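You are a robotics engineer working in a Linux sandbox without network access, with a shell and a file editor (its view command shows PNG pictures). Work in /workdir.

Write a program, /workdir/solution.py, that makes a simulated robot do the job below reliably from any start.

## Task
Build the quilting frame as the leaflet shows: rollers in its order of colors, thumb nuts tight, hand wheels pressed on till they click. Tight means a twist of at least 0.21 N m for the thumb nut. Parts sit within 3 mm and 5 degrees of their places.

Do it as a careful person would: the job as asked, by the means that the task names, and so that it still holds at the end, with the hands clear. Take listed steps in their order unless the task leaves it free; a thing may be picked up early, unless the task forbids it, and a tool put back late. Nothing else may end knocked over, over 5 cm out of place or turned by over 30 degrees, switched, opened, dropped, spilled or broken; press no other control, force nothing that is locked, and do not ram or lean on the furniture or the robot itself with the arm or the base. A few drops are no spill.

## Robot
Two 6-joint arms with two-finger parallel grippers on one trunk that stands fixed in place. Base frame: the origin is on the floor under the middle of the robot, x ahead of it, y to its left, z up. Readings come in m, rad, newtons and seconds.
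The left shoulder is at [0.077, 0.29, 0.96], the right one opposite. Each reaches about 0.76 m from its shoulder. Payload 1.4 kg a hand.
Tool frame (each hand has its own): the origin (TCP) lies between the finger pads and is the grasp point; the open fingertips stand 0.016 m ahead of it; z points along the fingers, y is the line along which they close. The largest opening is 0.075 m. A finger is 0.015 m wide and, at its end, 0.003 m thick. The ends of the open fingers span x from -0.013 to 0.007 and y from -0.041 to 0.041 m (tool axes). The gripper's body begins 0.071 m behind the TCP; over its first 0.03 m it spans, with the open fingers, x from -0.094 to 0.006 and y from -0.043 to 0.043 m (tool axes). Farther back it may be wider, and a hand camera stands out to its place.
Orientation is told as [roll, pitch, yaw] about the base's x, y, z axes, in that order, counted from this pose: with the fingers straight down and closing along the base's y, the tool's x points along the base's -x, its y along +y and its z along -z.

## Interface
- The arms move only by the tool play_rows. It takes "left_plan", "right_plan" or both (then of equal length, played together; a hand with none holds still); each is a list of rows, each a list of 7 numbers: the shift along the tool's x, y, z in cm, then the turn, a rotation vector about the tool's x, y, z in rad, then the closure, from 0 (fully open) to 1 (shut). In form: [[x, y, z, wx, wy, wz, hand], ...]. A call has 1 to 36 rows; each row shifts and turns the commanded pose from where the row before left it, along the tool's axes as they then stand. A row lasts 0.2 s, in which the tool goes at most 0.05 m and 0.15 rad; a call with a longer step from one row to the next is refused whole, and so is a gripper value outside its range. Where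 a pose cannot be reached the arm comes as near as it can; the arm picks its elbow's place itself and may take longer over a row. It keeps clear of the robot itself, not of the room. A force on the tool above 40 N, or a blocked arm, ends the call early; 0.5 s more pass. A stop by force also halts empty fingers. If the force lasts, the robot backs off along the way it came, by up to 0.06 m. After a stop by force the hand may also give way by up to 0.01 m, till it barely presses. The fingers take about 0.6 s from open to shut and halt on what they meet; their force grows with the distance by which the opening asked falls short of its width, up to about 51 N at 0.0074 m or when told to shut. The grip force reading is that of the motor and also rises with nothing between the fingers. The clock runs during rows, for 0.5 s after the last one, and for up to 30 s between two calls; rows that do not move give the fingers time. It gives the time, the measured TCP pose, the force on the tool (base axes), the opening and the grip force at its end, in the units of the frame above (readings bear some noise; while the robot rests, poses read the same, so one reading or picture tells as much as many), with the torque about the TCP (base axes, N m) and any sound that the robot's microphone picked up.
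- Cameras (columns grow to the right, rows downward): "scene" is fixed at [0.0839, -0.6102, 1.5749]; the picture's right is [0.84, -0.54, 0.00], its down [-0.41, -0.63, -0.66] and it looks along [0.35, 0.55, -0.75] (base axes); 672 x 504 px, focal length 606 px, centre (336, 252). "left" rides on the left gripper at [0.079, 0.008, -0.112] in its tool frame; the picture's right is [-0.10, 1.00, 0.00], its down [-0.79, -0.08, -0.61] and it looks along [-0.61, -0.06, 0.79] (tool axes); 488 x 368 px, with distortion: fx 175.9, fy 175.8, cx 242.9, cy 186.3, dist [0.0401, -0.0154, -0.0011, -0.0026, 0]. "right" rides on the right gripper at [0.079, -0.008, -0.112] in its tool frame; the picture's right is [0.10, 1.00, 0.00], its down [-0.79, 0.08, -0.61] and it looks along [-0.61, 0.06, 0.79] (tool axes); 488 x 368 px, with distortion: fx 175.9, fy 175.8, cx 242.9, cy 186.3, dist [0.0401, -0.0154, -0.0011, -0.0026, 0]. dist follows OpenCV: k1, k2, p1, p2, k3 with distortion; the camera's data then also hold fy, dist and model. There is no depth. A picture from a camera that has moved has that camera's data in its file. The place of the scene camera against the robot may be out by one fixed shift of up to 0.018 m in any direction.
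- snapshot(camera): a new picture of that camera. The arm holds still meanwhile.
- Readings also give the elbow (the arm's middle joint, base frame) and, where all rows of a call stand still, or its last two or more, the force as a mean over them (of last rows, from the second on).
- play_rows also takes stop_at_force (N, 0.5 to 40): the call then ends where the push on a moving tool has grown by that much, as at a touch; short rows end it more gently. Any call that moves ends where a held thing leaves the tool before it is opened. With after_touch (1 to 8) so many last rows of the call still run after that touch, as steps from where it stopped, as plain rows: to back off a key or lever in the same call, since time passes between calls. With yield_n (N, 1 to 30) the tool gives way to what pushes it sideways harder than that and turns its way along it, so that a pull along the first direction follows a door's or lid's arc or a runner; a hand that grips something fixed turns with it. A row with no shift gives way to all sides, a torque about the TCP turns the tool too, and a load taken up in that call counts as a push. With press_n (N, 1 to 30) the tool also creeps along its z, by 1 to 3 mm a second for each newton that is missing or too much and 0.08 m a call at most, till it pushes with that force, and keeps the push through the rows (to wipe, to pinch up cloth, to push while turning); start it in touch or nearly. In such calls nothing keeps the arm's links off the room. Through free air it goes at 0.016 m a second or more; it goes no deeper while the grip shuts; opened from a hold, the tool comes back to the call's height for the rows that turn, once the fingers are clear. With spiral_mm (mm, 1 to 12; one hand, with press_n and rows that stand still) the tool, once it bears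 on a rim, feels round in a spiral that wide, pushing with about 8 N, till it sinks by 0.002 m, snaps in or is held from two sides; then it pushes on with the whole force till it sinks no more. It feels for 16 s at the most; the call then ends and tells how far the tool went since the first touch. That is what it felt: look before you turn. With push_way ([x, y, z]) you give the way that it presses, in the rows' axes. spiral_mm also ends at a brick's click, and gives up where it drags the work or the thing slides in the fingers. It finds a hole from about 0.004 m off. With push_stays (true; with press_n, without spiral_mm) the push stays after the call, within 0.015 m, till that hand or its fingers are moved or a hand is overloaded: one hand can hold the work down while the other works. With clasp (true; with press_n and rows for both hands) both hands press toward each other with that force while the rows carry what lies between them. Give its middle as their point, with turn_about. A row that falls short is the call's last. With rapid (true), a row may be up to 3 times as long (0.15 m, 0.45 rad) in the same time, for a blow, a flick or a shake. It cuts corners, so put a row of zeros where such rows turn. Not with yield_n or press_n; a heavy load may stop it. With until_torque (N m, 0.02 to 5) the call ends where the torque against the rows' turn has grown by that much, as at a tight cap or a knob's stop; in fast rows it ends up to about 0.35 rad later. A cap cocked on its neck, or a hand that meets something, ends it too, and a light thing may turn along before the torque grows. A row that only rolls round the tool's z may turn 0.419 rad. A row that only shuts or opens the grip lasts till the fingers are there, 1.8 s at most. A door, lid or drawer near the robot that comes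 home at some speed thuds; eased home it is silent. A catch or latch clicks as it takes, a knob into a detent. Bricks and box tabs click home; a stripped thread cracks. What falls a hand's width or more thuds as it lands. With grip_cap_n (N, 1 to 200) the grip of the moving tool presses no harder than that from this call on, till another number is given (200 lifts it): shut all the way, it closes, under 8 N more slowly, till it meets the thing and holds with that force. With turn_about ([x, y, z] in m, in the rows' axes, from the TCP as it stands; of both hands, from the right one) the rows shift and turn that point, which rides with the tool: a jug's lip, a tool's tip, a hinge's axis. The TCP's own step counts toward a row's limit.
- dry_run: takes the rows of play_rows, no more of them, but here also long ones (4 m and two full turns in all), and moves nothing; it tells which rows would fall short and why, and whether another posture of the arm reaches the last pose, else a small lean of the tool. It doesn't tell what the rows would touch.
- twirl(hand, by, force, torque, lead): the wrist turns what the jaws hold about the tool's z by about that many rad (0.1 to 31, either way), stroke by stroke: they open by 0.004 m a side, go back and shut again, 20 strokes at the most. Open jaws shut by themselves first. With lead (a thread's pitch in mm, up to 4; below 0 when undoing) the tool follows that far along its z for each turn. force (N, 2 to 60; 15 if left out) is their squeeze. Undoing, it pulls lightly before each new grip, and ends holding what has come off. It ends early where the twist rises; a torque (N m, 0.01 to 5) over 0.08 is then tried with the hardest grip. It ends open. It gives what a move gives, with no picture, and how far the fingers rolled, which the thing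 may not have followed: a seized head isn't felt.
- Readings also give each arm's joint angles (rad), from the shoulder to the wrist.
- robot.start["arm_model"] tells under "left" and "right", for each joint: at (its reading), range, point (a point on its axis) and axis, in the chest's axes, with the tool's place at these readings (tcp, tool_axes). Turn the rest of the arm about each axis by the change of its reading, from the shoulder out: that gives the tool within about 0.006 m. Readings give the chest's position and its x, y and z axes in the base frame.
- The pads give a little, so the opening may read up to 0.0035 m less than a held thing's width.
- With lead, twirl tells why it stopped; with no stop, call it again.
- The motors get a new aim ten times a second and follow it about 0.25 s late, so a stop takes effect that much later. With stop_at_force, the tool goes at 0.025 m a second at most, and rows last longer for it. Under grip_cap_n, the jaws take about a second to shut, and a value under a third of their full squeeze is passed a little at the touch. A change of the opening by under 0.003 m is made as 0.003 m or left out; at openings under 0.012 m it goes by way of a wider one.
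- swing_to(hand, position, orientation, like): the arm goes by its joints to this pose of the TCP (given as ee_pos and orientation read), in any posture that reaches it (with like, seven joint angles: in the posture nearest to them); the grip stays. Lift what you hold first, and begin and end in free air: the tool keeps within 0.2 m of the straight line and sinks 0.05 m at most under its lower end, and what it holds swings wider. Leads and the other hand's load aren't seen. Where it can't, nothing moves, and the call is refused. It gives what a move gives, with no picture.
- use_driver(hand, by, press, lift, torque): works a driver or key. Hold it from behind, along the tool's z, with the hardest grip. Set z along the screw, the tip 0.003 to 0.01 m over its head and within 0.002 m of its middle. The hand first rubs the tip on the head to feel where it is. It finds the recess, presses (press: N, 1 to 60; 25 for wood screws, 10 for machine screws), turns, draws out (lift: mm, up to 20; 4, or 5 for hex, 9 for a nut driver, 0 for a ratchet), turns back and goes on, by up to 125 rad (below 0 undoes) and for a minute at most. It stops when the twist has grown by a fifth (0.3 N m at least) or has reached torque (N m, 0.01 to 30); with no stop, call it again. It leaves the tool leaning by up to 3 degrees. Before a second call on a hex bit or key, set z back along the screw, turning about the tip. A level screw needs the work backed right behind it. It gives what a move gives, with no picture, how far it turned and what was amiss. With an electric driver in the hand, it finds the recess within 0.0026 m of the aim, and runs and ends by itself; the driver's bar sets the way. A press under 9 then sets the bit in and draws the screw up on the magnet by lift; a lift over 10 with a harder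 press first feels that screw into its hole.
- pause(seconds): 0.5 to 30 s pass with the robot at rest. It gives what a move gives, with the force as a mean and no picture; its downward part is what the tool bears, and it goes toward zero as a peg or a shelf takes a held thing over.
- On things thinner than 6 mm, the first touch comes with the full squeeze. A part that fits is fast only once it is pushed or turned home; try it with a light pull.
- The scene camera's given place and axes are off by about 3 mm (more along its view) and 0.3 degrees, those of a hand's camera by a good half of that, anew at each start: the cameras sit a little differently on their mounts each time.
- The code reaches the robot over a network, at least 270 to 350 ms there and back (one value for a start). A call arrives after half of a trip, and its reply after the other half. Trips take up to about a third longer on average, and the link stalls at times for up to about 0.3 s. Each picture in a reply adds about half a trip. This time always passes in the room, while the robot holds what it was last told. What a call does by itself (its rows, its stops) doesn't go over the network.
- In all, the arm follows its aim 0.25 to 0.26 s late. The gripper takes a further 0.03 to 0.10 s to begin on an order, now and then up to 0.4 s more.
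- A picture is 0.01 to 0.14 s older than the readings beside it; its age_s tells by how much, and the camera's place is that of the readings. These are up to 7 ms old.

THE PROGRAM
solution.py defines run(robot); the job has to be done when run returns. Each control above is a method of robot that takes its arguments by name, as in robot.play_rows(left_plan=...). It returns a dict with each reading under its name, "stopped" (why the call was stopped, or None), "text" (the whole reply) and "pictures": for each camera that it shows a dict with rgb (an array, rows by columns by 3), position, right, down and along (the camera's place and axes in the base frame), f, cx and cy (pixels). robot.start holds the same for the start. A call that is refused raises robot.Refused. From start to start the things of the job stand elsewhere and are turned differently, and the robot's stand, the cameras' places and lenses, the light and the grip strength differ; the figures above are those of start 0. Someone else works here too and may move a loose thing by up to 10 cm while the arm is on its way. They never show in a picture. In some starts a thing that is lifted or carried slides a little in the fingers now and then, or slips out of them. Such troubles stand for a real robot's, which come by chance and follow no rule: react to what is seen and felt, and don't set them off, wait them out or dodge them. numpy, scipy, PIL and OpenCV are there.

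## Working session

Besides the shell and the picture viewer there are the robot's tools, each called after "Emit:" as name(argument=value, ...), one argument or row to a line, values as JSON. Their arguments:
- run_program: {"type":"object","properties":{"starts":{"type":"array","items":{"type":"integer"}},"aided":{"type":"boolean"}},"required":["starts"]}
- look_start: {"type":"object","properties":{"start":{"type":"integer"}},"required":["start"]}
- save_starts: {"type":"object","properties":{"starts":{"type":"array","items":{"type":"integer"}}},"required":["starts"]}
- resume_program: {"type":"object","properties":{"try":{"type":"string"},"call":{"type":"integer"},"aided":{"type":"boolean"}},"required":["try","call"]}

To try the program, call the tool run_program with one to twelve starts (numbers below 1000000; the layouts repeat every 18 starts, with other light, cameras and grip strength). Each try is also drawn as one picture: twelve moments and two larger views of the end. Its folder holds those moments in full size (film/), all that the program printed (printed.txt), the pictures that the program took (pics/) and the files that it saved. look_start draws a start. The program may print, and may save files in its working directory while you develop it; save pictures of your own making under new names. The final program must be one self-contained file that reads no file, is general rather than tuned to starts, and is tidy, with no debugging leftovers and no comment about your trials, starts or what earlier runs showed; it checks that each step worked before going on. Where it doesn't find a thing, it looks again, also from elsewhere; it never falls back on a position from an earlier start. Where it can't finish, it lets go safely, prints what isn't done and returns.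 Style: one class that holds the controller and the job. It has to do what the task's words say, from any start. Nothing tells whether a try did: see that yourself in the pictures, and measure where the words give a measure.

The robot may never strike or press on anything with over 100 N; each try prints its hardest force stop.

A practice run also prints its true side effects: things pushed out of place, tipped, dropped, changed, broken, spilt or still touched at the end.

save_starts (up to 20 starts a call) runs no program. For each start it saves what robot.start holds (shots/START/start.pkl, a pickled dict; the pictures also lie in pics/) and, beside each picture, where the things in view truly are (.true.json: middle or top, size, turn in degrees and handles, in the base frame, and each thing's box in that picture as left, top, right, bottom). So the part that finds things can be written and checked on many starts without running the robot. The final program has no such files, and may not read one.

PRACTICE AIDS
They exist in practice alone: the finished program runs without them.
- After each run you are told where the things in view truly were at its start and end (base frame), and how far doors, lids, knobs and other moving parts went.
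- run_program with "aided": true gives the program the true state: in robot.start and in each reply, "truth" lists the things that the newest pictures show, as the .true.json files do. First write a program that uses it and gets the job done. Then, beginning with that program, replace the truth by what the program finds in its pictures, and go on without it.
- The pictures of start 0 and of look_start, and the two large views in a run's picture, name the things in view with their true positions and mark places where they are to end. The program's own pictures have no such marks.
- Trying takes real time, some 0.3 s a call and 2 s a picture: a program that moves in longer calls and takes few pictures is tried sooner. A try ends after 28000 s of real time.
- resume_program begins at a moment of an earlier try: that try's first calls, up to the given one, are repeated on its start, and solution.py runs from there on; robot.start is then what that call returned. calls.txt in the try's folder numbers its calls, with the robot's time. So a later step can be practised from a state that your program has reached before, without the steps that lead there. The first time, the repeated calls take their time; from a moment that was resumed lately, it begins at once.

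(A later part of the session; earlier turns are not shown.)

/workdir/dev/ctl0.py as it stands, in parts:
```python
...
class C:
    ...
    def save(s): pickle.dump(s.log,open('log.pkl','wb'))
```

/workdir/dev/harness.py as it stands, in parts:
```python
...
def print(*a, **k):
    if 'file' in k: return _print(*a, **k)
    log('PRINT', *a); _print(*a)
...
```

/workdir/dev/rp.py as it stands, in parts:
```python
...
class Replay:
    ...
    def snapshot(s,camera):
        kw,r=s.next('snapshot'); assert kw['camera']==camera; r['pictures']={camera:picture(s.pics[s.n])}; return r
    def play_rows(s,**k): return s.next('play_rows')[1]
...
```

```bash
cd /workdir; cp solution_tidy_040.py solution.py; ls runs/041_start173 runs/041_start173/pics | head -40; ls runs/041_start173/pics | wc -l; cat src/g_finding.py
```

```text
runs/041_start173:
calls.txt
film
film.png
pics
printed.txt
solution.py

runs/041_start173/pics:
411_right.json
411_right.png
412_scene.json
412_scene.png
413_right.json
413_right.png
414_left.json
414_left.png
8

    # ------------------------------------------------------------ finding things

    def prepare(self, view):
        """Notes for each pixel the height of the nearest known body, and which paint it shows."""
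        with self.as_in(view):
            view.T = self.pose(view.camera)
            known = [(self.pose(t), SHAPES[t.kind]) for t in self.present()]
            bodies = known + self.screens(view.camera)
        grid = np.stack(np.meshgrid(*(np.arange(1.5, n, 4) for n in view.size)), -1)
        ways = rays(view, grid.reshape(-1, 2))
        depth, body, _, _ = cast(view.T[:3, 3], ways, bodies)
        height = np.where(body >= len(known), 9, np.where(body < 0, 0, view.T[2, 3] + depth * ways[:, 2]))
        height = height.reshape(grid.shape[:2]).astype(np.float32)
        view.cover = cv2.dilate(cv2.resize(height, view.size.tolist(), interpolation=cv2.INTER_NEAREST), np.ones((3, 3)))
        if view.shares is None:
            view.shares = paint_shares(view)

    def find_table(self, views):
        """The table's frame lies on its top, square to its near and far edges, and over the robot's middle."""
        xs, ys = np.arange(-0.1, 1, 0.004), np.arange(-1, 1, 0.004)
        for view in views:
            self.prepare(view)
        share, seen = plan_view(views, PAINT["table"], [shift(0, 0, TABLE)], xs, ys)
        slope = np.stack(np.gradient(cv2.GaussianBlur(share, (0, 0), 1)), -1)
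        rows, columns = np.nonzero(cv2.erode(np.uint8(seen > 0), np.ones((7, 7))) & (norm(slope) > 0.05))
        edges, depths, top = [], np.arange(0.15, 1, 0.002), np.argwhere(share > 0.5)[::4].T
        for angle in np.arange(-75, 75, 0.25) * DEG:
            way = turn(Z, angle)[:2, X]
            rising = np.histogram(way @ (xs[rows], ys[columns]), depths, weights=slope[rows, columns] @ way)[0]
            rising = np.convolve(rising, (1, 2, 3, 3, 3, 2, 1), "same")
            foremost = rising - 0.15 * np.histogram(way @ (xs[top[0]], ys[top[1]]), depths)[0].cumsum()
            edges.append((foremost.max() - rising.min(), angle, depths[foremost.argmax()] + MM))
        votes, angle, near = max(edges)
        self.say("TABLE", round(votes), angle / DEG, near)  # DEV
        if votes < 30:
            raise Trouble("the table is not in view")
        beyond = box((near + 0.32, 1), (-0.4, 0.3), (0, 0.3), "unknown")
        self.table = Bag(T=turn(Z, angle) @ shift(0, 0, TABLE), near=near,
                         backdrop=[box((near, near + 0.5), both(1), (-0.03, 0), "table")],
                         fence=[box((-0.4, near), (0.44, 1), (-0.5, 0.32), "robot"), beyond])

    def view_of(self, point, yaw=None, distance=0.3):
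        """A picture of a place from above, by the free hand that gets there best; without a yaw, from any side."""
        yaw = self.rng.uniform(-1, 1) if yaw is None else yaw
        offers = []
        for arm in self.arms.values():
            swing = np.arctan2(*(point - arm.foot[:3, 3])[1::-1])
            options = list(itertools.product(np.arange(-60, 61, 15) * DEG, np.arange(0, 50, 10) * DEG))
            poses = np.array([pointing(point, swing + a, tilt) @ shift(0.28 * distance - 0.079, 0, 0.112 - 0.96 * distance)
                              for a, tilt in options])
            angles = posture(arm.root.T, poses)
            free = room(arm.root.T, angles, STROKE, self.obstacles(), self.load(arm), extra=0.02)
            merit = np.minimum(np.minimum(comfort(arm, angles - arm.joints.T), free), 1) - 0.2 * (arm.held is not None)
            offers += [(m - 0.3 * tilt - 0.2 * abs(a - yaw) - 0.3 * norm(point - arm.foot[:3, 3]), arm, T)
                       for m, (a, tilt), T in zip(merit, options, poses) if m > 0.5]
        for _, arm, T in sorted(offers, key=lambda offer: -offer[0])[:12:3]:
            with suppress(Trouble):
                self.withdraw([arm])
                self.park(self.other(arm))
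                self.travel(arm, T, None if arm.held else STROKE)
                return self.snap(arm)
        return self.snap()

    def sweep(self, depth, yaws):
        """Close pictures of the places where lost things seemed to show, and then pictures all along the table."""
        views = [self.view_of(thing.hunch, distance=0.22) for thing in self.things if thing.lost and thing.hunch is not None]
        views += [self.view_of(apply(self.table.T, (self.table.near + depth, y, 0)), yaw * DEG)
                  for y, yaw in zip(np.linspace(-0.38, 0.42, len(yaws)), yaws)]
        return views + [self.snap()]

    def propose(self, kind, rest, views, count, area):
        """The likeliest poses of a thing that rests this way, by where its paints show in the plan view."""
        cell = 0.002 if SIZES[kind] < 0.05 else 0.003
        xs, ys = np.arange(self.table.near - 0.04, self.table.near + 0.5, cell), np.arange(-0.56, 0.66, cell)
        marks = []
        for solid in MARKS[kind]:
            corners = apply(rest, solid.corners)
            low, high = corners[:, 2].min(), corners[:, 2].max()
            planes = [self.table.T @ shift(0, 0, low + part * (high - low)) for part in (0.3, 0.8)]
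            share, seen = plan_view(views, solid.paint, planes, xs, ys)
            share = np.where(seen > 0, share, 0.15).astype(np.float32)
            if kind in ROUND:
                share = cv2.morphologyEx(share, cv2.MORPH_TOPHAT, np.ones((25, 25)))
            marks.append((corners, share))
        round_ = SIZES[kind] < 0.05 and abs(rest[2, 2]) > 0.9
        span = (-9, 10) if kind == "leaflet" else (0, 1 if round_ else 360 if len(marks) > 1 or abs(rest[2, 2]) < 0.9 else 180)
        yaws = np.arange(*span, 3 if SIZES[kind] > 0.05 else 20) * DEG
        best, best_yaw = np.full((2, len(xs), len(ys)), -1.0)
        for yaw in yaws:
            merit = np.mean([cv2.filter2D(share, -1, stencil(apply(turn(Z, yaw), corners), cell))
                             for corners, share in marks], 0)
            best_yaw[merit > best], best = yaw, np.maximum(best, merit)
        grid, poses = np.stack(np.meshgrid(xs, ys, indexing="ij"), -1), []
        if area:
            within = inv(area[0]) @ self.table.T
            best[np.any(np.abs(grid @ within[:2, :2].T + within[:2, 3]) > area[1], -1)] = -1
        while len(poses) < count and best.max() > (0.35 * poses[0][0] if poses else 0.05):
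            at = np.unravel_index(best.argmax(), best.shape)
            poses.append((best[at], self.table.T @ shift(*grid[at], 0) @ turn(Z, best_yaw[at]) @ rest))
            along, across = np.moveaxis((grid - grid[at]) @ turn(Z, best_yaw[at])[:2, :2], -1, 0)
            best[(np.abs(along) < 0.012 + 0.7 * SIZES[kind]) & (np.abs(across) < 0.02)] = -1
        return poses

    def richest(self, views, things):
        """The pictures, those first that show most of the things; of the fixed camera's, the best one is enough."""
        def shown(view):
            with self.as_in(view):
                return self.edges_in(view, things).weight.sum()

        views = sorted(views, key=shown, reverse=True)
        return [view for i, view in enumerate(views) if view.arm or all(earlier.arm for earlier in views[:i])]

    def try_place(self, thing, T, views, free=RESTING):
        """Fits the thing near a pose in the pictures that show it best; gives the match, and changes nothing."""
        before = self.remember()
        self.attach(thing, None, ROUGH[thing.kind] * free, T)
        trial = Bag(good=0, shown=0, ends=0)
        for view in self.richest(views, [thing])[:3]:
            with self.as_in(view):
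                self.forget_slack(view)
                self.fit(view, [thing], 0.35)
            trial.good += thing.match * thing.shown
            trial.shown += thing.shown
            trial.ends += thing.ends
        trial.T, trial.match = thing.T, trial.good / (trial.shown + 8)
        self.restore(*before)
        return trial

    def could_rest(self, kind, T, without=()):
        """Whether something bears a thing at this pose, and it sticks in nothing."""
        without = self.frame_parts() if kind == "base" else without
        points, bodies = apply(T, SKINS[kind]), self.obstacles(without)[:-2] + [(self.table.T, self.table.backdrop)]
        core = 0.6 * points + 0.4 * points.mean(0)
        borne = not self.stages or clearance(points, bodies).min() < 0.0055
        return borne and np.mean(clearance(core, bodies) < -0.0025) < 0.1

    def find(self, things, views, rests, hints=(), free=RESTING, spare=1):
        """Looks for lost things of one kind in the pictures; a roller lies the way round that its ends fit better."""
        kind = things[0].kind
        for view in views:
            self.prepare(view)
        offers, taken = [], [self.pose(thing) for thing in self.all_of(kind) if not thing.lost]
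        proposals = [pair for rest, area in rests for pair in self.propose(kind, rest, views, len(things) + spare, area)]
        for merit, T in sorted(proposals, key=lambda pair: -pair[0])[:16] + [(0.2, T) for T in hints]:
            twins = [T, T @ turn(Z, np.pi)] if kind in COLORS else [T]
            trials = sorted((self.try_place(things[0], twin, views, free) for twin in twins), key=lambda trial: -trial.ends)
            match, merit = trials[0].match, trials[0].match + 0.5 * merit
            offers.append(Bag(T=trials[0].T, merit=merit, likely=match > 0.38 and merit > 0.58))
            offers[-1].match = match  # DEV
        offers.sort(key=lambda offer: (offer.likely, offer.merit), reverse=True)
        self.offers = offers  # DEV
        waiting = list(things)
        for offer in offers:
            apart = all(norm(apply(inv(T), offer.T[:3, 3]) / (SIZES[kind], 0.015, 1)) > 1 for T in taken)
            if waiting and apart and (kind not in PARTS or self.could_rest(kind, offer.T)):
                thing = waiting.pop(0)
                taken.append(offer.T)
                if offer.likely:
                    self.attach(thing, None, 0.4 * ROUGH[kind] * free, offer.T)
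                    thing.lost, thing.hunch = False, None
                else:
                    thing.hunch = offer.T[:3, 3]

    def find_cradle(self, cradle, views):
        """The cradle lies under the rollers."""
        rollers = [thing for thing in self.things if thing.kind in COLORS and not thing.lost]
        trials = [self.try_place(cradle, roller.T @ shift(0, y, -CRADLE_AXIS), views)
                  for roller in rollers[:1] for y in SLOTS]
        best = max(trials, key=lambda trial: trial.match, default=None)
        if best and best.match > 0.35:
            self.attach(cradle, None, spread(1.5, 1) * RESTING, best.T)
            cradle.lost = False

    def calibrate(self, views):
        """Learns the errors of arms and cameras afresh from the things found so far."""
        poses, cov = self.untaught
        self.restore(poses, np.pad(cov, (0, len(self.cov) - len(cov))))
        for k in (X, Y):
            together = [node.at.start + k for node in [self.scene] + [arm.root for arm in self.arms.values()]]
            self.cov[np.ix_(together, together)] += 0.008 ** 2
        found = [thing for thing in self.things if not thing.lost]
        for thing in found:
            self.loosen(thing, spread(1.5, 0.5) * RESTING)
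        for view in self.richest(views, found):
            self.study(view, least=0.55)
```

View /workdir/runs/041_start173/film.png

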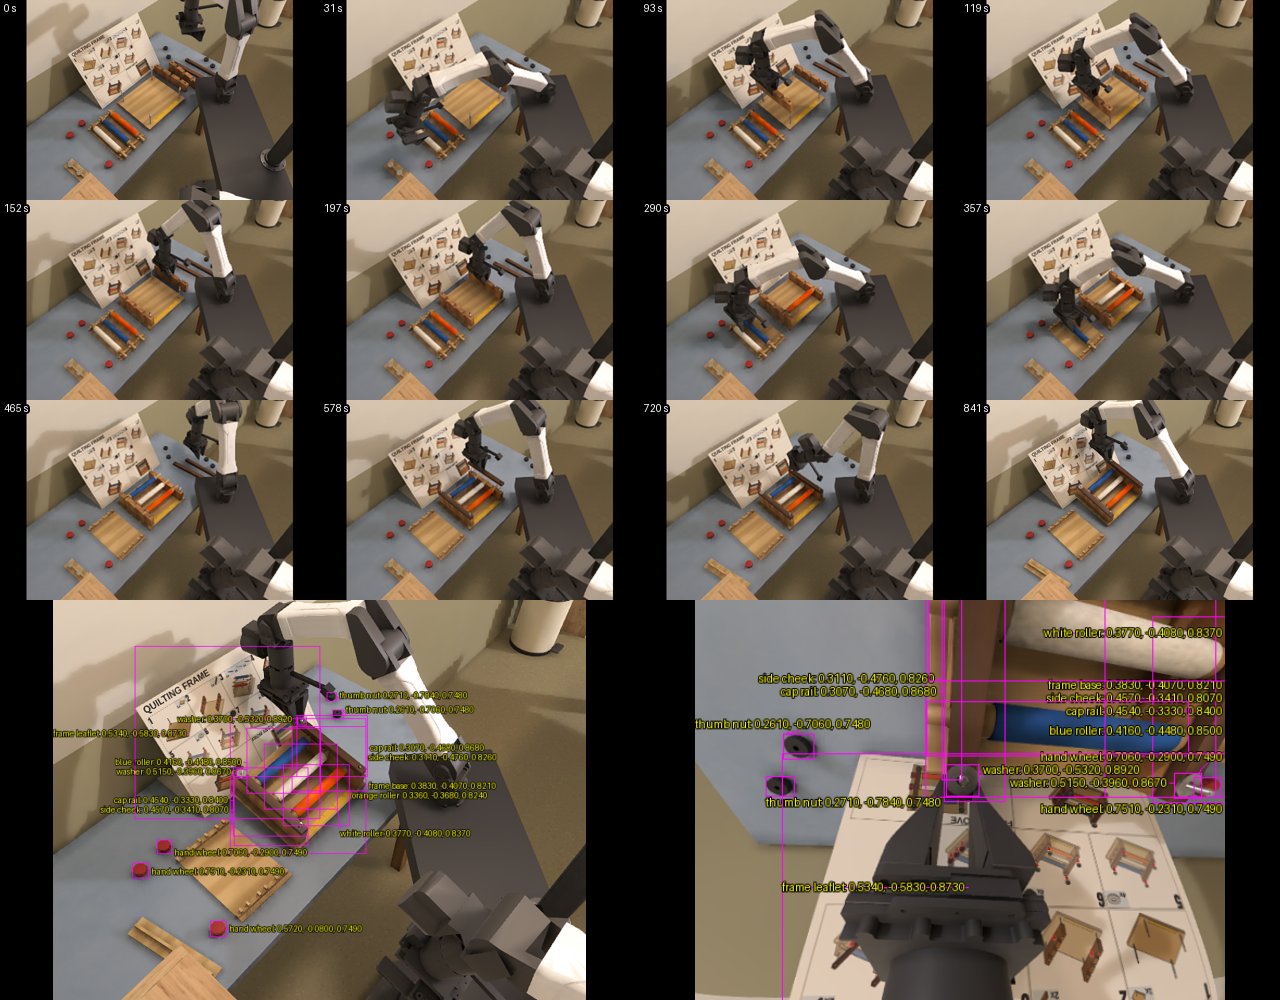

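```bash
cd /workdir; cat src/h_handling.py
```

```text
    # ------------------------------------------------------------ choosing grasps

    def judge(self, arm, tools, rise, opening=0, bodies=None):
        """The merit, up to 1, of tool poses that are reached from the rise.

        Poses like one that has failed count less, and a level push should spare the wrist.
        """
        angles, above = (self.angles_for(arm, poses) for poses in (tools, shift(*rise) @ tools))
        headroom = (apply(tools, HAND_CORNERS)[..., Z].min(-1) - TABLE) / 0.007
        offsets = apply(tools, [(0, 0, 0), HAND])[..., :2] - self.parking(self.other(arm))[:2, 3]
        apart = (norm(offsets) - (0.135, 0.15)).min(-1) / 0.05
        merit = np.min([comfort(arm, angles), comfort(arm, above), headroom, apart], 0).clip(max=1)
        good = merit > 0.15
        if bodies and good.any():
            free = room(arm.root.T, posture(arm.root.T, tools[good]), np.broadcast_to(opening, good.shape)[good], bodies)
            merit[good] = np.minimum(merit[good], free / 0.7)
        for T in arm.flops:
            alike = np.sum(tools[..., :3, :3] * T[:3, :3], (-1, -2)) > 1 + 2 * np.cos(18 * DEG)
            merit[good & alike & (norm(tools[..., :3, 3] - T[:3, 3]) < 0.02)] *= 0.6
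        strain = levers(arm.root.T, angles, tools[..., :3, 3], unit(np.array(rise)) * (1, 1, 0))[..., 3:]
        askew = tools[..., :3, Y] @ unit(np.array(rise))
        return merit - 0.02 * (angles[..., 4] ** 2 + angles[..., 5] ** 2) - 4 * np.abs(strain).max(-1) - 0.2 * askew ** 2

    def rate(self, arm, kind, T, rise=HOVER * UP, spare=GRASP_GAP, bodies=None, tables=GRASPS):
        """The merit of each grasp on each twin of a thing at this pose; under a washer, the fingers must miss its rib."""
        table = tables[kind]
        tools = T @ TWINS[kind] @ table.pose[:, None]
        merit = self.judge(arm, tools, rise, jaws_for(table, spare)[:, None], bodies and bodies + [(T, SHAPES[kind])])
        if bodies and kind == "washer" and T[2, 3] < TABLE + 2 * RIB_TOP:
            merit = np.minimum(merit, self.judge(arm, tools, rise, table.width[:, None], bodies))
        return merit

    def plan_carry(self, kind, start, goal, rise, bodies, arms, free=False, tables=GRASPS):
        """The arm and grasp that best take a thing from one pose to another, where there may be nothing in the way."""
        plans = []
        for arm in arms:
            taking = self.rate(arm, kind, start, bodies=bodies, tables=tables)
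            if taking.max() > 0.15:
                giving = self.rate(arm, kind, goal, rise, RELEASE_GAP, None if free else bodies, tables)
                merit = np.minimum(taking.max(1), giving.max(1))
                i = np.argmax(merit - tables[kind].cost + 0.2 * (taking.max(1) + giving.max(1)) - (merit < 0.15))
                plans.append(Bag(arm=arm, merit=merit[i], grasp=tables[kind][i],
                                 start=TWINS[kind][taking[i].argmax()], goal=TWINS[kind][giving[i].argmax()]))
        return max(plans, key=lambda plan: plan.merit - 100 * plan.grasp.sink, default=Bag(merit=-1))

    def vacancies(self, kind, without=None):
        """The places in the holder of washers or rollers where none is known to lie; a roller fits either way round."""
        family = COLORS if kind in COLORS else (kind,)
        name, _, places = HOLDERS.get("white" if kind in COLORS else kind, (None, None, ()))
        taken = [self.pose(thing)[:3, 3] for k in family for thing in self.loose(k) if thing is not without]
        places = [holder.T @ T @ turn(Z, yaw) for holder in self.all_of(name) if not holder.lost
                  for T in places for yaw in (0, np.pi)[:1 + (kind in COLORS)]]
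        return [T for T in places if all(norm(T[:3, 3] - point) > 0.035 for point in taken)]

    def free_places(self, thing, drops):
        """Pairs of poses, clear of all else, in which the thing could be let go and come to rest, and a toll for each.

        They lie on the table, in the thing's holder, where it has lain before and, for a cheek, on the base's board.
        """
        kind, places = thing.kind, [(self.pose(thing), self.pose(thing), 9)]
        lifted = [(shift(0, 0, 0.03) @ T, solids) for T, solids in self.obstacles([thing])]
        floors = [self.table.T @ shift(self.table.near + x, y, 0)
                  for x, y in itertools.product((0.045, 0.09, 0.14, 0.2), np.arange(-0.36, 0.37, 0.06))]
        if kind == "cheek":
            floors += [self.pose(self.base) @ shift(x, y, BOARD_TOP) for x, y in ((0, 0), (0, 0.04), (0, -0.04), (-0.04, 0))]
        for rolls in [(0, 0)] + drops:
            drop, rest = (resting(SHAPES[kind], roll) for roll in rolls)
            yaws = [0] if kind in ROUND and not rolls[0] else np.arange(0, 360, 45) * DEG
            for T in (floor @ turn(Z, yaw) for floor in floors for yaw in yaws):
                points = apply(T @ rest, SKINS[kind][::3]) + (0.055 if T[2, 3] > TABLE + BOARD_TOP / 2 else 0.03) * UP
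                on_table = apply(inv(self.table.T), points)[:, 0].min() > self.table.near + 0.015
                if on_table and clearance(points, lifted).min() > 0.022:
                    places.append((T @ drop, T @ rest, 0.1 * (rolls[0] != rolls[1] or kind in ("washer", *COLORS))))
        places += [(T, T, 0) for T in self.vacancies(kind, thing)]
        places += [(T, T, 0) for T in thing.haunts if self.could_rest(kind, T, [thing])]
        return map(np.array, zip(*places))

    def plan_stopover(self, thing, goal, rise):
        """The first move of the best way to the goal over the table: for a new grasp, the other hand or to set it upright.

        The places are first rated as if nothing stood near them, and in full only as they come to look best.
        """
        kind, bodies, start = thing.kind, self.obstacles([thing]), self.pose(thing)
        fallen = kind in DROPS and start[2, 2] < 0.9
        tables = ALL_GRASPS if fallen else GRASPS
        drops, rests, tolls = self.free_places(thing, DROPS[kind] if fallen else [])

        def merits(T, *more, bodies=None):
            return np.array([self.rate(arm, kind, T, *more, bodies=bodies, tables=tables).max(1) - 0.5 * tables[kind].cost
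                             for arm in self.arms.values()], np.float32)

        def shared(a, b):
            return np.minimum(a, b).max((-1, -2))

        leaving, arriving = merits(start, bodies=bodies), merits(goal, rise, RELEASE_GAP, bodies=bodies)
        arriving[:, len(GRASPS[kind]):] = -1
        giving, taking = np.array([merits(T) for T in drops]), np.array([merits(T) for T in rests])
        hops, checked = np.array([shared(row, giving) for row in taking]), set()
        while True:
            first, value, choices = shared(leaving, giving) - tolls, shared(taking, arriving), []
            for _ in range(3):
                onward = 0.8 * np.minimum(hops - tolls, value)
                choices.append(np.where(onward.max(1) > value, onward.argmax(1), np.arange(len(value))))
                value = np.maximum(value, onward.max(1))
            merit = np.minimum(first, value)
            way = [np.argmax(merit + 0.1 * (first + value) - 0.1 * norm((rests - start)[:, :3, 3]) - (merit < 0.1))]
            for choice in choices[::-1]:
                way.append(choice[way[-1]])
            if checked.issuperset(way) or merit[way[0]] < 0.1:
                plan = self.plan_carry(kind, start, drops[way[0]], HOVER * UP, bodies, self.arms.values(), tables=tables)
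                return Bag(thing=thing, plan=plan, drop=drops[way[0]], rest=rests[way[0]], merit=min(merit[way[0]], plan.merit))
            for i in set(way) - checked:
                giving[i], taking[i] = merits(drops[i], HOVER * UP, RELEASE_GAP, bodies=bodies), merits(rests[i], bodies=bodies)
                hops[i], hops[:, i] = shared(taking[i], giving), shared(taking, giving[i])
                checked.add(i)

    # ------------------------------------------------------------ taking and setting down

    @staticmethod
    @contextmanager
    def trying(arm, tool):
        """Notes the tool's pose among the arm's failed ones if a mishap comes of going there."""
        arm.flops.append(tool)
        yield
        arm.flops.pop()

    def sight(self, arm, thing, least=0.3):
        """Makes sure that the thing still lies where the hand is about to take it; one checked closely is doubted less."""
        before = self.pose(thing)
        self.loosen(thing, spread(2.5, 1.5) * RESTING * (thing.seat is None))
        self.look(arm)
        if thing.shown > 5 and thing.match < (0.2 if thing.checked else least) and thing.seat is None:
            thing.lost = True
            raise Trouble(f"the {thing.kind} is no longer in its place")
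        if norm(gap(self.pose(thing), before)[:3]) > 0.008 and thing.seat is None:
            raise Trouble(f"the {thing.kind} has moved")

    def reach_for(self, thing, plan, hover=HOVER):
        """Brings the open fingers round the thing as planned; a nut or wheel must match well, as it may have tipped over."""
        arm, way = plan.arm, along_pads(self.pose(thing) @ plan.start @ plan.grasp.pose, UP)

        def target(height):
            return shift(*way * height / way[Z]) @ self.pose(thing) @ plan.start @ plan.grasp.pose

        arm.grasp = plan.grasp
        self.travel(arm, target(hover), jaws_for(plan.grasp, GRASP_GAP))
        self.sight(arm, thing, 0.45 if thing.kind in ("nut", "wheel") else 0.3)
        top = apply(self.pose(thing), SKINS[thing.kind])[:, 2].max()
        above = max(top + 0.004 - apply(target(0), FINGER_SKINS[1][:, :3])[:, 2].min(), 0.006)
        arm.way_out = hover * way
        self.glide(arm, target(above + 0.008))
        self.steer(arm, target(above))
        self.sight(arm, thing)
        for height in (0.5 * above, -plan.grasp.sink):
            self.steer(arm, target(height))
        if gap(self.pose(arm.tool), target(0))[Z] > 0.006:
            raise Trouble(f"the fingers do not get down beside the {thing.kind}")
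        if plan.grasp.sink:
            bearing = self.strain(arm, self.pose(thing)[:3, 3], -2 * UP)
            self.play([(arm, [posture(arm.foot, arm.command) + bearing])], pace=0.002, still=2)

    @staticmethod
    def grips(arm):
        return abs(arm.opening - arm.grasp.width + 0.0015) < 0.003

    def take(self, thing, plan):
        """Grips the thing as planned and lifts it, off the studs or its journal if it is on the frame."""
        arm = plan.arm
        self.park(self.other(arm))
        with self.trying(arm, self.pose(thing) @ plan.start @ plan.grasp.pose):
            self.reach_for(thing, plan)
            self.set_jaws([(arm, 0)])
            if not self.grips(arm):
                thing.lost = True
                raise Trouble(f"the fingers shut to {arm.opening:.4f} m on the {thing.kind}")
        if thing.parent is None:
            thing.haunts.append(thing.T)
        arm.way_out = max(HOVER, (STUD_TOP + 0.02 - thing.T[2, 3]) * (thing.parent is self.base)) * UP
        if thing.kind == "wheel" and self.seat_near(thing, 0.02):
            arm.way_out = self.pose(self.base)[:3, :3] @ RIGHT * 0.04
        held = inv(self.pose(arm.tool)) @ self.pose(thing) @ plan.start
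        self.attach(thing, arm.tool, spread((0.8, 0.2, 0.8), 1), self.pose(arm.tool) @ self.squared(held, plan.grasp.pose))
        arm.held, thing.seat, thing.checked = thing, None, False
        self.withdraw([arm])
        self.look_at_held(arm)

    @staticmethod
    def squared(held, grasp):
        """A thing's pose in the tool's frame once the pads have left it only its offset along them from the grasp."""
        offset = held @ grasp
        return shift(*offset[:3, 3] * (1, 0, 1)) @ turn(Y, np.arctan2(offset[0, 2], offset[2, 2])) @ inv(grasp)

    def look_at_held(self, arm, slide=1, far=False):
        """Looks at what the hand holds, allowing that it has slid along the pads: a little, or even far if that fits better."""
        thing = arm.held
        if not self.grips(arm):
            raise Trouble(f"the {thing.kind} has slipped from the fingers")
        views = [self.snap(arm)] + ([self.snap()] if far and thing.kind not in ROUND else [])
        most = min(5, 0.25 * SIZES[thing.kind] / MM)
        near, wide = slide * spread((1, 0.05, 1), (0.1, 1.5, 0.1)), spread((most, 0.3, most), (0.3, 6, 0.3))
        (poses, cov), trials = self.remember(), []
        for sigma, order in [(near, views)] + [(wide, views), (wide, views[::-1])] * far:
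            self.restore(poses, cov.copy())
            self.loosen(thing, sigma)
            merit = 0
            for view in order:
                self.study(view)
                merit += (thing.match - 0.5) * thing.shown + (sigma is near) * (2 + 0.04 * thing.shown)
            trials.append((merit, self.remember()))
        self.restore(*max(trials, key=lambda trial: trial[0])[1])
        if far: self.say("HELD", thing.kind, [(round(m, 1), (gap(st[0][self.nodes.index(thing) if 0 else [n is thing for n in self.nodes].index(True)], poses[[n is thing for n in self.nodes].index(True)]) * U).round(1)) for m, st in trials])  # DEV
        return self.study(views[0]) if far else views[0]

    def tool_for(self, arm, T):
        """The tool's pose that brings what it holds to T."""
        return T @ inv(arm.held.T)

    def release(self, arm, parent=None, T=None):
        thing = arm.held
        self.attach(thing, parent, spread(1.5, 1.5) * RESTING, T)
        arm.held, arm.way_out = None, 0.05 * along_pads(self.pose(arm.tool), arm.way_out)
        self.set_jaws([(arm, jaws_for(arm.grasp, RELEASE_GAP))])
        self.withdraw([arm])

    def set_down(self, arm, drop, rest):
        """Lets what the hand holds go on the table in the one pose, and sees it come to rest in the other."""
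        thing = arm.held
        self.travel(arm, shift(0, 0, 0.03) @ self.tool_for(arm, drop))
        self.look_at_held(arm, far=True)
        arm.way_out = HOVER * UP
        for height in (0.012, 0.004, -0.001):
            self.steer(arm, shift(0, 0, height) @ self.tool_for(arm, drop))
        self.release(arm, None, shift(*gap(self.pose(thing), drop)[:2], 0) @ rest)
        for holder in self.all_of("strip", "cradle"):
            self.loosen(holder, ROUGH[holder.kind] * RESTING * (norm(gap(holder.T, rest)[:3]) < SIZES[holder.kind]))
        self.sight(arm, thing)

    # ------------------------------------------------------------ parts that no hand can take

    def handiness(self, thing, T):
        """How well the better hand could take the thing at this pose."""
        bodies, cost = self.obstacles([thing]), ALL_GRASPS[thing.kind].cost
        return max(np.max(self.rate(arm, thing.kind, T, bodies=bodies, tables=ALL_GRASPS).max(1) - 0.5 * cost)
                   for arm in self.arms.values())

    def plan_drag(self, thing):
        """The best way to draw a thing toward an arm, with the shut fingers hooked over its far edge or else on its top."""
        T, bodies, plans = self.pose(thing), self.obstacles([thing]), []
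        points = apply(T, SKINS[thing.kind])
        top = np.r_[(points.min(0) + points.max(0))[:2] / 2, points[:, 2].max()]
        lifted = [(shift(0, 0, 0.03) @ B, solids) for B, solids in bodies]
        least = min(0.005, clearance(points + 0.03 * UP, lifted).min() - MM)
        for arm, veer, length in itertools.product(self.arms.values(), (0, -15, 15, -35, 35), (0.02, 0.04, 0.08, 0.13)):
            facing = shift(*top) @ turn(Z, np.arctan2(*(top - arm.foot[:3, 3])[1::-1]) + veer * DEG)
            move = -length * facing[:3, X]
            path = np.vstack([points + part * move for part in np.linspace(0.1, 1, 9)])
            ahead, aside, _ = apply(inv(self.table.T), [top, top + move]).T
            inside = ahead[1] > self.table.near + 0.04 and abs(aside[1]) < max(0.4, abs(aside[0]))
            if not inside or clearance(path + 0.03 * UP, lifted).min() < least:
                continue
            ahead, aside, _ = apply(inv(facing), points).T
            for beyond in (0.007, 0.002, -0.004):
                tools = facing @ shift(ahead[np.abs(aside) < 0.008].max() + beyond, 0, 0) @ HOOKS
                merit = np.minimum(*(self.judge(arm, shift(*way) @ tools, LOW_HOVER * UP, 0, bodies) for way in (0 * move, move)))
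                best = np.argmax(merit.clip(max=0.5) - 0.5 * tools[:, 2, 2])
                if merit[best] > 0.2:
                    gain = min(self.handiness(thing, shift(*move) @ T), 0.8) + 0.1 * merit[best] + 10 * beyond - length
                    plans.append(Bag(arm=arm, tool=shift(*-T[:3, 3]) @ tools[best], way=unit(move), merit=gain,
                                     stroke=0.019 + beyond))
                    break
        return max(plans, key=lambda plan: plan.merit, default=Bag(merit=-1))

    def pull(self, thing, plan):
        """Draws the thing by one stroke, which is too short for the fingers to slide over it and tip it."""
        def hook(height):
            return shift(*self.pose(thing)[:3, 3] + height * UP) @ plan.tool

        arm = plan.arm
        self.park(self.other(arm))
        self.travel(arm, hook(LOW_HOVER), 0)
        arm.seen_at = arm.angles
        self.loosen(arm.tool, 6 * SLACK)
        self.sight(arm, thing)
        arm.way_out = LOW_HOVER * UP
        self.glide(arm, hook(0.018))
        for height in (0.01, 0.003, -0.002):
            self.steer(arm, hook(height))
        course, touch = between(hook(-0.002), shift(*plan.stroke * plan.way) @ hook(-0.002), 6), self.pose(arm.tool)
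        ahead = arm.bias + self.strain(arm, self.pose(thing)[:3, 3], -2 * UP)
        self.play([(arm, self.angles_for(arm, course) + ahead)], pace=0.004, still=2)
        moved = 0.7 * gap(self.pose(arm.tool), touch)[:3] @ plan.way
        self.attach(thing, None, ROUGH[thing.kind] * RESTING, shift(*moved * plan.way) @ self.pose(thing))
        self.relax([arm])
        arm.way_out = LOW_HOVER * UP - 0.005 * plan.way
        self.withdraw([arm])
        self.look(arm)

    def drag(self, thing):
        """Draws a thing that lies on the bare table to where it is handier, if there is such a place; tells whether it did."""
        for strokes in range(12):
            plan, raised = self.plan_drag(thing), apply(self.pose(thing), SKINS[thing.kind])[:, 2].min() > TABLE + 0.006
            if raised or plan.merit < max(self.handiness(thing, self.pose(thing)), 0.1) + 0.2:
                break
            self.pull(thing, plan)
        return strokes > 0
```

```bash
cd /workdir; ls runs/041_start173/film; python3 - <<'EOF'
from PIL import Image
import glob
fs=sorted(glob.glob('runs/041_start173/film/*'))
ims=[Image.open(f).convert('RGB') for f in fs]; print([i.size for i in ims])
sel=[ims[0],ims[9],ims[10],Image.open('runs/041_start173/pics/412_scene.png').convert('RGB')]
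W=Image.new('RGB',(1280,960))
for k,i in enumerate(sel):
    w,h=i.size; c=i.crop((int(.05*w),int(.65*h),int(.45*w),h)).resize((640,480),Image.LANCZOS); W.paste(c,(640*(k%2),480*(k//2)))
W.save('v/strip173.png')
EOF
grep -n "SIZES\s*=\|^ROUND\|^HOLDERS\|^FLOORS\|^LIES\|^RESTS\|WASHER\|\"strip\"\|^ROUGH\|RIB_TOP" src/*.py | cut -c1-220
```

```text
00_0s.png
01_31s.png
02_93s.png
03_119s.png
04_152s.png
05_197s.png
06_290s.png
07_357s.png
08_465s.png
09_578s.png
10_720s.png
11_841s.png
[(640, 400), (640, 400), (640, 400), (640, 400), (640, 400), (640, 400), (640, 400), (640, 400), (640, 400), (640, 400), (640, 400), (640, 400)]
src/b_shapes.py:22:ROUND = ("washer", "nut", "wheel")
src/b_shapes.py:26:CHEEK_HEIGHT, RAIL_HEIGHT, WASHER_HEIGHT, NUT_HEIGHT, WHEEL_HEIGHT = 0.055, 0.014, 0.002, 0.017, 0.018
src/b_shapes.py:30:SLOTS, CRADLE_AXIS, PLATE_TOP, RIB_TOP = (-0.052, 0, 0.052), 0.02, 0.005, 0.015
src/b_shapes.py:116:        "washer": [rod(0, WASHER_HEIGHT, 0.011, "zinc"), spot(0.0035, 0, WASHER_HEIGHT, "unknown")],
src/b_shapes.py:125:        "strip": [box(both(0.105), both(0.022), (0, PLATE_TOP), "pine"),
src/b_shapes.py:126:                  box(both(0.1), both(0.0025), (PLATE_TOP, RIB_TOP), "pine")],
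src/b_shapes.py:153:SIZES = {kind: max(norm(solid.corners[:, :2]).max() for solid in solids) for kind, solids in SHAPES.items()}
src/b_shapes.py:158:ROUGH = {kind: spread((4, 4, 4), 2 if size > 0.05 else 10) for kind, size in SIZES.items()}
src/b_shapes.py:159:ROUGH["leaflet"] = spread(22, 1.5)
src/b_shapes.py:160:LIES = {kind: [resting(solids, roll) for roll in ROLLS.get(kind, (0,))] for kind, solids in SHAPES.items()}
src/b_shapes.py:161:LIES.update(base=[np.eye(4)], leaflet=[np.eye(4)])
src/b_shapes.py:162:RESTS = {kind: [shift(0, 0, CRADLE_AXIS)] * (kind in COLORS) + [shift(0, 0, RIB_TOP)] * (kind == "washer") + poses
src/d_reach.py:156:             {"cradle": 1, "white": 1, "strip": 1, "wheel": 3, "nut": 4, "washer": 4})
src/d_reach.py:159:HOLDERS = {"washer": ("strip", (0.11, 0.008), [shift(x, 0, RIB_TOP) for x in (-0.081, -0.027, 0.027, 0.081)]),
src/d_reach.py:163:FLOORS = (0, BOARD_TOP, CHEEK_TOP, RAIL_TOP)
src/d_reach.py:202:    nuts = [fitting("nut", shift(x, y, RAIL_TOP + WASHER_HEIGHT), 16, [21, 18, 15, 12, 8, 4], short=6) for x, y in STUDS]
src/h_handling.py:30:        if bodies and kind == "washer" and T[2, 3] < TABLE + 2 * RIB_TOP:
src/h_handling.py:235:        for holder in self.all_of("strip", "cradle"):
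src/j_fit.py:358:        for holder in self.all_of("strip", "cradle"):
src/j_fit.py:380:                floors |= {0, PLATE_TOP, RIB_TOP}
```

View /workdir/v/strip173.png

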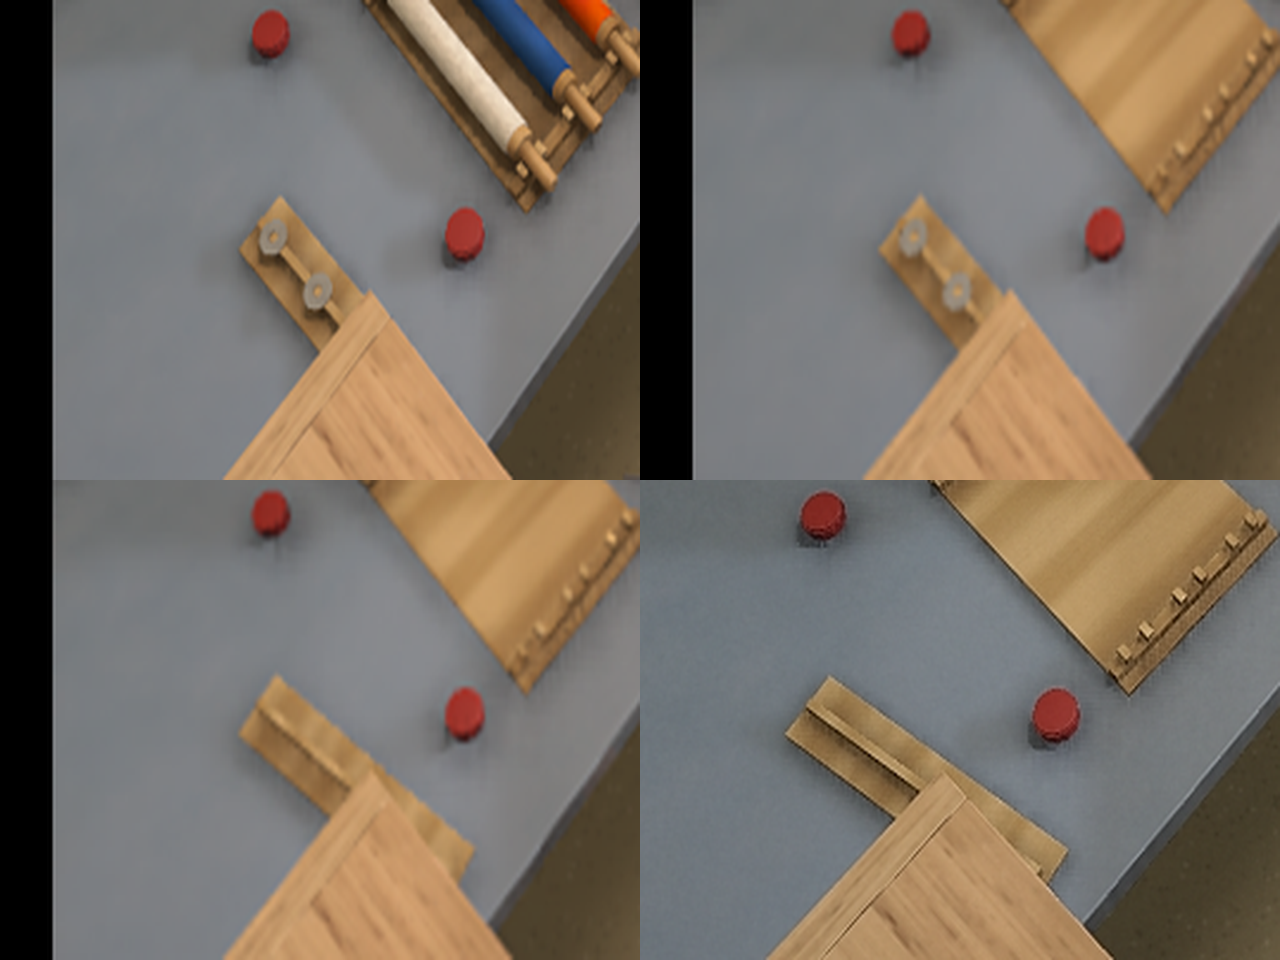

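```bash
cd /workdir; cmp solution.py solution_tidy_040.py && echo same; diff -rq src src_ctx19b; grep -n "def obstacles" -A22 src/*.py | cut -c1-200; sed -n 100,170p src/b_shapes.py
```

```text
same
src/f_motion.py:86:    def obstacles(self, without=(), arms=()):
src/f_motion.py-87-        """All that a hand could meet; the frame counts at its last known place even while it is sought."""
src/f_motion.py-88-        skipped = [*without, *(arm.held for arm in self.arms.values())]
src/f_motion.py-89-        known = [t for t in self.things if not t.lost or t is self.base and self.stages]
src/f_motion.py-90-        bodies = [(self.pose(t), SHAPES[t.kind]) for t in known if not any(t is s for s in skipped)]
src/f_motion.py-91-        bodies += [(self.table.T, self.table.fence), (np.eye(4), TRUNK)]
src/f_motion.py-92-        for arm in arms:
src/f_motion.py-93-            joints = links(arm.root.T, arm.angles + arm.joints.T)
src/f_motion.py-94-            bodies += [(joints[-1], PALM + LENS)] + [(joints[i], solids) for i, solids in LIMBS.items()]
src/f_motion.py-95-        return bodies
src/f_motion.py-96-
src/f_motion.py-97-    def other(self, arm):
src/f_motion.py-98-        return self.arms[ARMS[arm.name == ARMS[0]]]
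src/f_motion.py-99-
src/f_motion.py-100-    def load(self, arm):
src/f_motion.py-101-        """The surface of what the arm holds, in the tool's frame."""
src/f_motion.py-102-        if arm.held is None:
src/f_motion.py-103-            return np.zeros((0, 4))
src/f_motion.py-104-        points = apply(arm.held.T, SKINS[arm.held.kind])
src/f_motion.py-105-        return np.c_[points, np.full(len(points), 0.008)]
src/f_motion.py-106-
src/f_motion.py-107-    def route(self, arm, T, opening):
src/f_motion.py-108-        """Postures from here to the pose: the plain swing of the joints, or the first detour that is free."""

def make_shapes():
    """The solids of each kind of thing. Long things lie along x; a roller's origin is on its axis."""
    stud = [(BOARD_TOP, 0.0029), (STUD_TOP - 0.0025, 0.0029), (STUD_TOP - 0.0006, 0.0022), (STUD_TOP + 0.0004, 0.0006)]
    teeth = np.r_[-0.108, np.ravel([both(0.0066, x) for x in NOTCHES]), 0.108].reshape(-1, 2)
    sill = CHEEK_HEIGHT - NOTCH_DEPTH
    axle = turn(Y, 90 * DEG)
    shapes = {
        "base": [box(both(0.1124), both(0.1248), (0.005, BOARD_TOP), "pine"),
                 box((-0.1067, -0.0907), both(0.08), (BOARD_TOP, BOARD_TOP + 0.2 * MM), "tape")]
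        + [lathe(stud, "steel", shift(x, y, 0), rims=()) for x in both(STUD_X) for y in both(STUD_Y)],
        "cheek": [box(both(0.108), both(0.01), (0, sill), "beech")]
        + [box(x, both(0.01), (sill, CHEEK_HEIGHT), "beech") for x in teeth]
        + [spot(0.0038, x, CHEEK_HEIGHT) for x in both(STUD_X)],
        "rail": [box(both(0.108), both(0.01), (0, RAIL_HEIGHT), "walnut")]
        + [spot(0.0038, x, RAIL_HEIGHT) for x in both(STUD_X)],
        "washer": [rod(0, WASHER_HEIGHT, 0.011, "zinc"), spot(0.0035, 0, WASHER_HEIGHT, "unknown")],
        "nut": [rod(0, HUB, 0.008, "black"), rod(HUB, NUT_HEIGHT, 0.0133, "black"),
                spot(0.0031, 0, NUT_HEIGHT), spot(0.0031, 0, 0)],
        "wheel": [rod(0, HUB, 0.011, "red"), lathe([(HUB, 0.0158), (0.0155, 0.0158), (WHEEL_HEIGHT, 0.0146)], "red"),
                  spot(0.0063, 0, 0, "unknown")],
        "cradle": [box(both(0.115), both(0.075), (0, PLATE_TOP), "pine")]
        + [box(both(0.005, x), both(0.075), (PLATE_TOP, 0.014), "pine") for x in both(0.1)]
        + [box(both(0.005, x), both(0.003, y), (0.014, 0.023), "pine")
           for x in both(0.1) for middle in SLOTS for y in both(0.01, middle)],
        "strip": [box(both(0.105), both(0.022), (0, PLATE_TOP), "pine"),
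                  box(both(0.1), both(0.0025), (PLATE_TOP, RIB_TOP), "pine")],
        "leaflet": [box((0, 0.001), both(LEAFLET_WIDTH / 2), (0.003, LEAFLET_LENGTH), "white", turn(Y, LEAFLET_LEAN))],
    }
    for color in COLORS:
        shapes[color] = [rod(LONG_END, SHORT_END, JOURNAL, "pine", axle), rod(-0.0888, 0.0888, 0.0115, "pine", axle),
                         rod(-0.0797, 0.0797, 0.0125, color, axle)]
    return shapes


def make_finger(side):
    """One finger with its slide, its pad in the plane y = 0."""
    tip = [(x, y, 0.016) for x in (-0.006, 0.007) for y in (0, 0.003)]
    knuckle = [(-0.026, 0, -0.017), (-0.02, 0.004, -0.017), (0.007, 0, -0.017), (0.007, 0.007, -0.017)]
    root = [(-0.094, 0, -0.06), (0.008, 0, -0.06), (0.009, 0.026, -0.058), (-0.094, 0.024, -0.06)]
    slide = list(itertools.product((-0.094, 0.005), (-0.02, 0.024), (-0.075, -0.06)))
    return [hull(np.array(part) * (1, side, 1), "robot") for part in (tip + knuckle, knuckle + root, slide)]


def resting(solids, roll):
    """The pose of a thing that lies on the table, rolled by this many degrees."""
    T = turn(X, roll * DEG)
    return shift(0, 0, -min(apply(T, solid.corners)[:, 2].min() for solid in solids)) @ T


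ROLLS = {"cheek": (0, 90), "rail": (0, 90), "nut": (0, 48.5, 90, 180), "wheel": (0, 53, 90, 180)}
SHAPES = make_shapes()
SKINS = {kind: skin(solids, 0.006) for kind, solids in SHAPES.items() if kind != "leaflet"}
SIZES = {kind: max(norm(solid.corners[:, :2]).max() for solid in solids) for kind, solids in SHAPES.items()}
MARKS = {kind: solids[:1] for kind, solids in SHAPES.items()}
MARKS.update({color: SHAPES[color][2:] for color in COLORS}, base=SHAPES["base"][:2],
             nut=SHAPES["nut"][1:2], wheel=SHAPES["wheel"][1:2],
             leaflet=[box((0.004, 0.03), both(LEAFLET_WIDTH / 2), (0.006, 0.01), "white")])
ROUGH = {kind: spread((4, 4, 4), 2 if size > 0.05 else 10) for kind, size in SIZES.items()}
ROUGH["leaflet"] = spread(22, 1.5)
LIES = {kind: [resting(solids, roll) for roll in ROLLS.get(kind, (0,))] for kind, solids in SHAPES.items()}
LIES.update(base=[np.eye(4)], leaflet=[np.eye(4)])
RESTS = {kind: [shift(0, 0, CRADLE_AXIS)] * (kind in COLORS) + [shift(0, 0, RIB_TOP)] * (kind == "washer") + poses
         for kind, poses in LIES.items()}
FINGERS = {side: make_finger(side) for side in (-1, 1)}
PALM = [box((-0.094, 0.006), both(0.043), (-0.088, -0.071), "robot"),
        rod(-0.2, -0.088, 0.03, "robot", shift(-0.044, 0, 0))]
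LENS = [box(both(0.013), both(0.013, 0), (-0.026, 0), "robot", shift(0.079, 0, -0.112) @ turn(Y, -38 * DEG)),
        box((-0.02, 0.085), both(0.008), (-0.13, -0.117), "robot")]
TRUNK = [box((-0.2, 0.12), both(0.17), (0, 0.92), "robot")]
LIMBS = {1: [box(both(0.04), both(0.04), (-0.04, UPPER_ARM + 0.04), "robot")],
```

```bash
cd /workdir; cat > solution.py <<'EOF'
def run(robot):
    for position, orientation in (([0.50, 0.04, 0.93], [0, -0.2, -0.5]), ([0.53, 0.0, 0.9], [0, -0.1, -0.2])):
        try:
            robot.swing_to(hand="left", position=position, orientation=orientation)
        except robot.Refused as e:
            print(e)
        robot.snapshot(camera="left")
EOF
```

```text
(no output)
```

Emit:
resume_program(
  try="040_start173",
  call=367,
)

```text
start 173: the program ran to its end; ended at 841 s after 4 calls; force stops 0; side effects: qf cheek0 is still touched; qf rail0 is still touched; picture: runs/042_start173/film.png
truly, at the start (base frame, m): frame base middle [0.379, -0.393, 0.792], turned -138.0 degrees; side cheek middle [0.269, -0.526, 0.767], turned -136.0 degrees; cap rail middle [0.157, -0.585, 0.747], turned -132.0 degrees; side cheek middle [0.197, -0.536, 0.767], turned -143.0 degrees; cap rail middle [0.088, -0.605, 0.747], turned -135.0 degrees; orange roller middle [0.504, -0.259, 0.76], turned -137.0 degrees; white roller middle [0.58, -0.188, 0.76], turned -137.0 degrees; blue roller middle [0.542, -0.223, 0.76], turned -137.0 degrees; washer middle [0.686, -0.052, 0.756], turned -42.0 degrees; washer middle [0.726, -0.088, 0.756], turned -42.0 degrees; hand wheel middle [0.572, -0.08, 0.749], turned -73.0 degrees; hand wheel middle [0.751, -0.231, 0.749], turned -11.0 degrees; hand wheel middle [0.706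, -0.29, 0.749], turned -73.0 degrees; thumb nut middle [0.024, -0.612, 0.748], turned -22.0 degrees; thumb nut middle [0.049, -0.667, 0.748], turned -42.0 degrees; thumb nut middle [0.261, -0.706, 0.748], turned -41.0 degrees
truly, at the end (base frame, m): frame base middle [0.383, -0.407, 0.821], turned -137.0 degrees; side cheek middle [0.311, -0.476, 0.826], turned -136.0 degrees; cap rail middle [0.307, -0.468, 0.868], turned -136.0 degrees; side cheek middle [0.457, -0.341, 0.807], turned -137.0 degrees; cap rail middle [0.454, -0.333, 0.84], turned -137.0 degrees; orange roller middle [0.336, -0.368, 0.824], turned -47.0 degrees; white roller middle [0.377, -0.408, 0.837], turned -47.0 degrees; blue roller middle [0.416, -0.448, 0.85], turned -37.0 degrees; washer middle [0.515, -0.396, 0.867], turned -63.0 degrees; washer middle [0.37, -0.532, 0.892], turned -96.0 degrees; hand wheel middle [0.572, -0.08, 0.749], turned -73.0 degrees; hand wheel middle [0.751, -0.231, 0.749], turned -11.0 degrees; hand wheel middle [0.706, -0.29, 0.749], turned -73.0 degrees; thumb nut middle [0.261, -0.706, 0.748], turned -41.0 degrees; thumb nut middle [0.271, -0.784, 0.748], turned -80.0 degrees; frame leaflet middle [0.534, -0.583, 0.873], turned -136.0 degrees
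it found no way there; nothing moved
it found no way there; nothing moved
```

```bash
cd /workdir; cp solution_tidy_040.py solution.py; ls runs/042_start173/pics; python3 - <<'EOF'
from PIL import Image
import glob
fs=sorted(glob.glob('runs/042_start173/pics/*left.png'))[-2:]
W=Image.new('RGB',(1464,552))
for k,f in enumerate(fs): W.paste(Image.open(f).convert('RGB').resize((732,552),Image.LANCZOS),(732*k,0))
W.save('v/strip173b.png')
EOF
```

```text
412_right.json
412_right.png
414_left.json
414_left.png
416_left.json
416_left.png
```

View /workdir/v/strip173b.png

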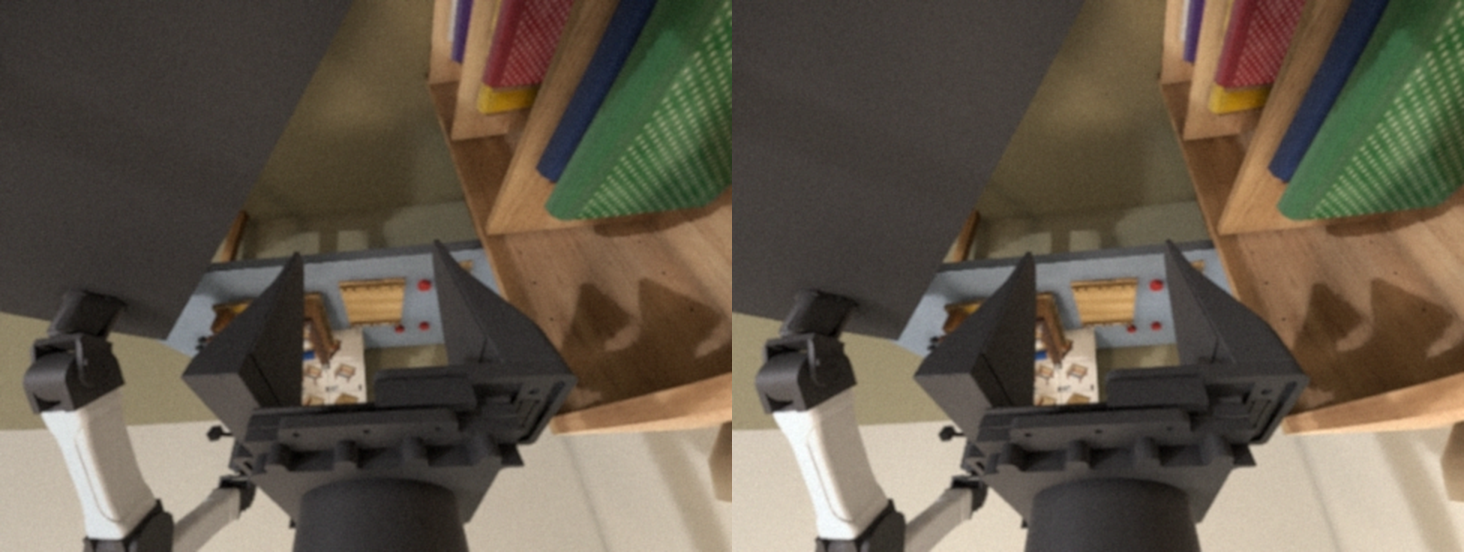

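```bash
cd /workdir; cat > solution.py <<'EOF'
def run(robot):
    robot.play_rows(left_plan=[[-4.0, 0, 1.6, 0, 0, 0, 0]] * 6)
    robot.snapshot(camera="left")
    robot.play_rows(left_plan=[[-3.0, 1.5, 2.0, 0, 0, -0.1, 0]] * 4)
    robot.snapshot(camera="left")
EOF
```

```text
(no output)
```

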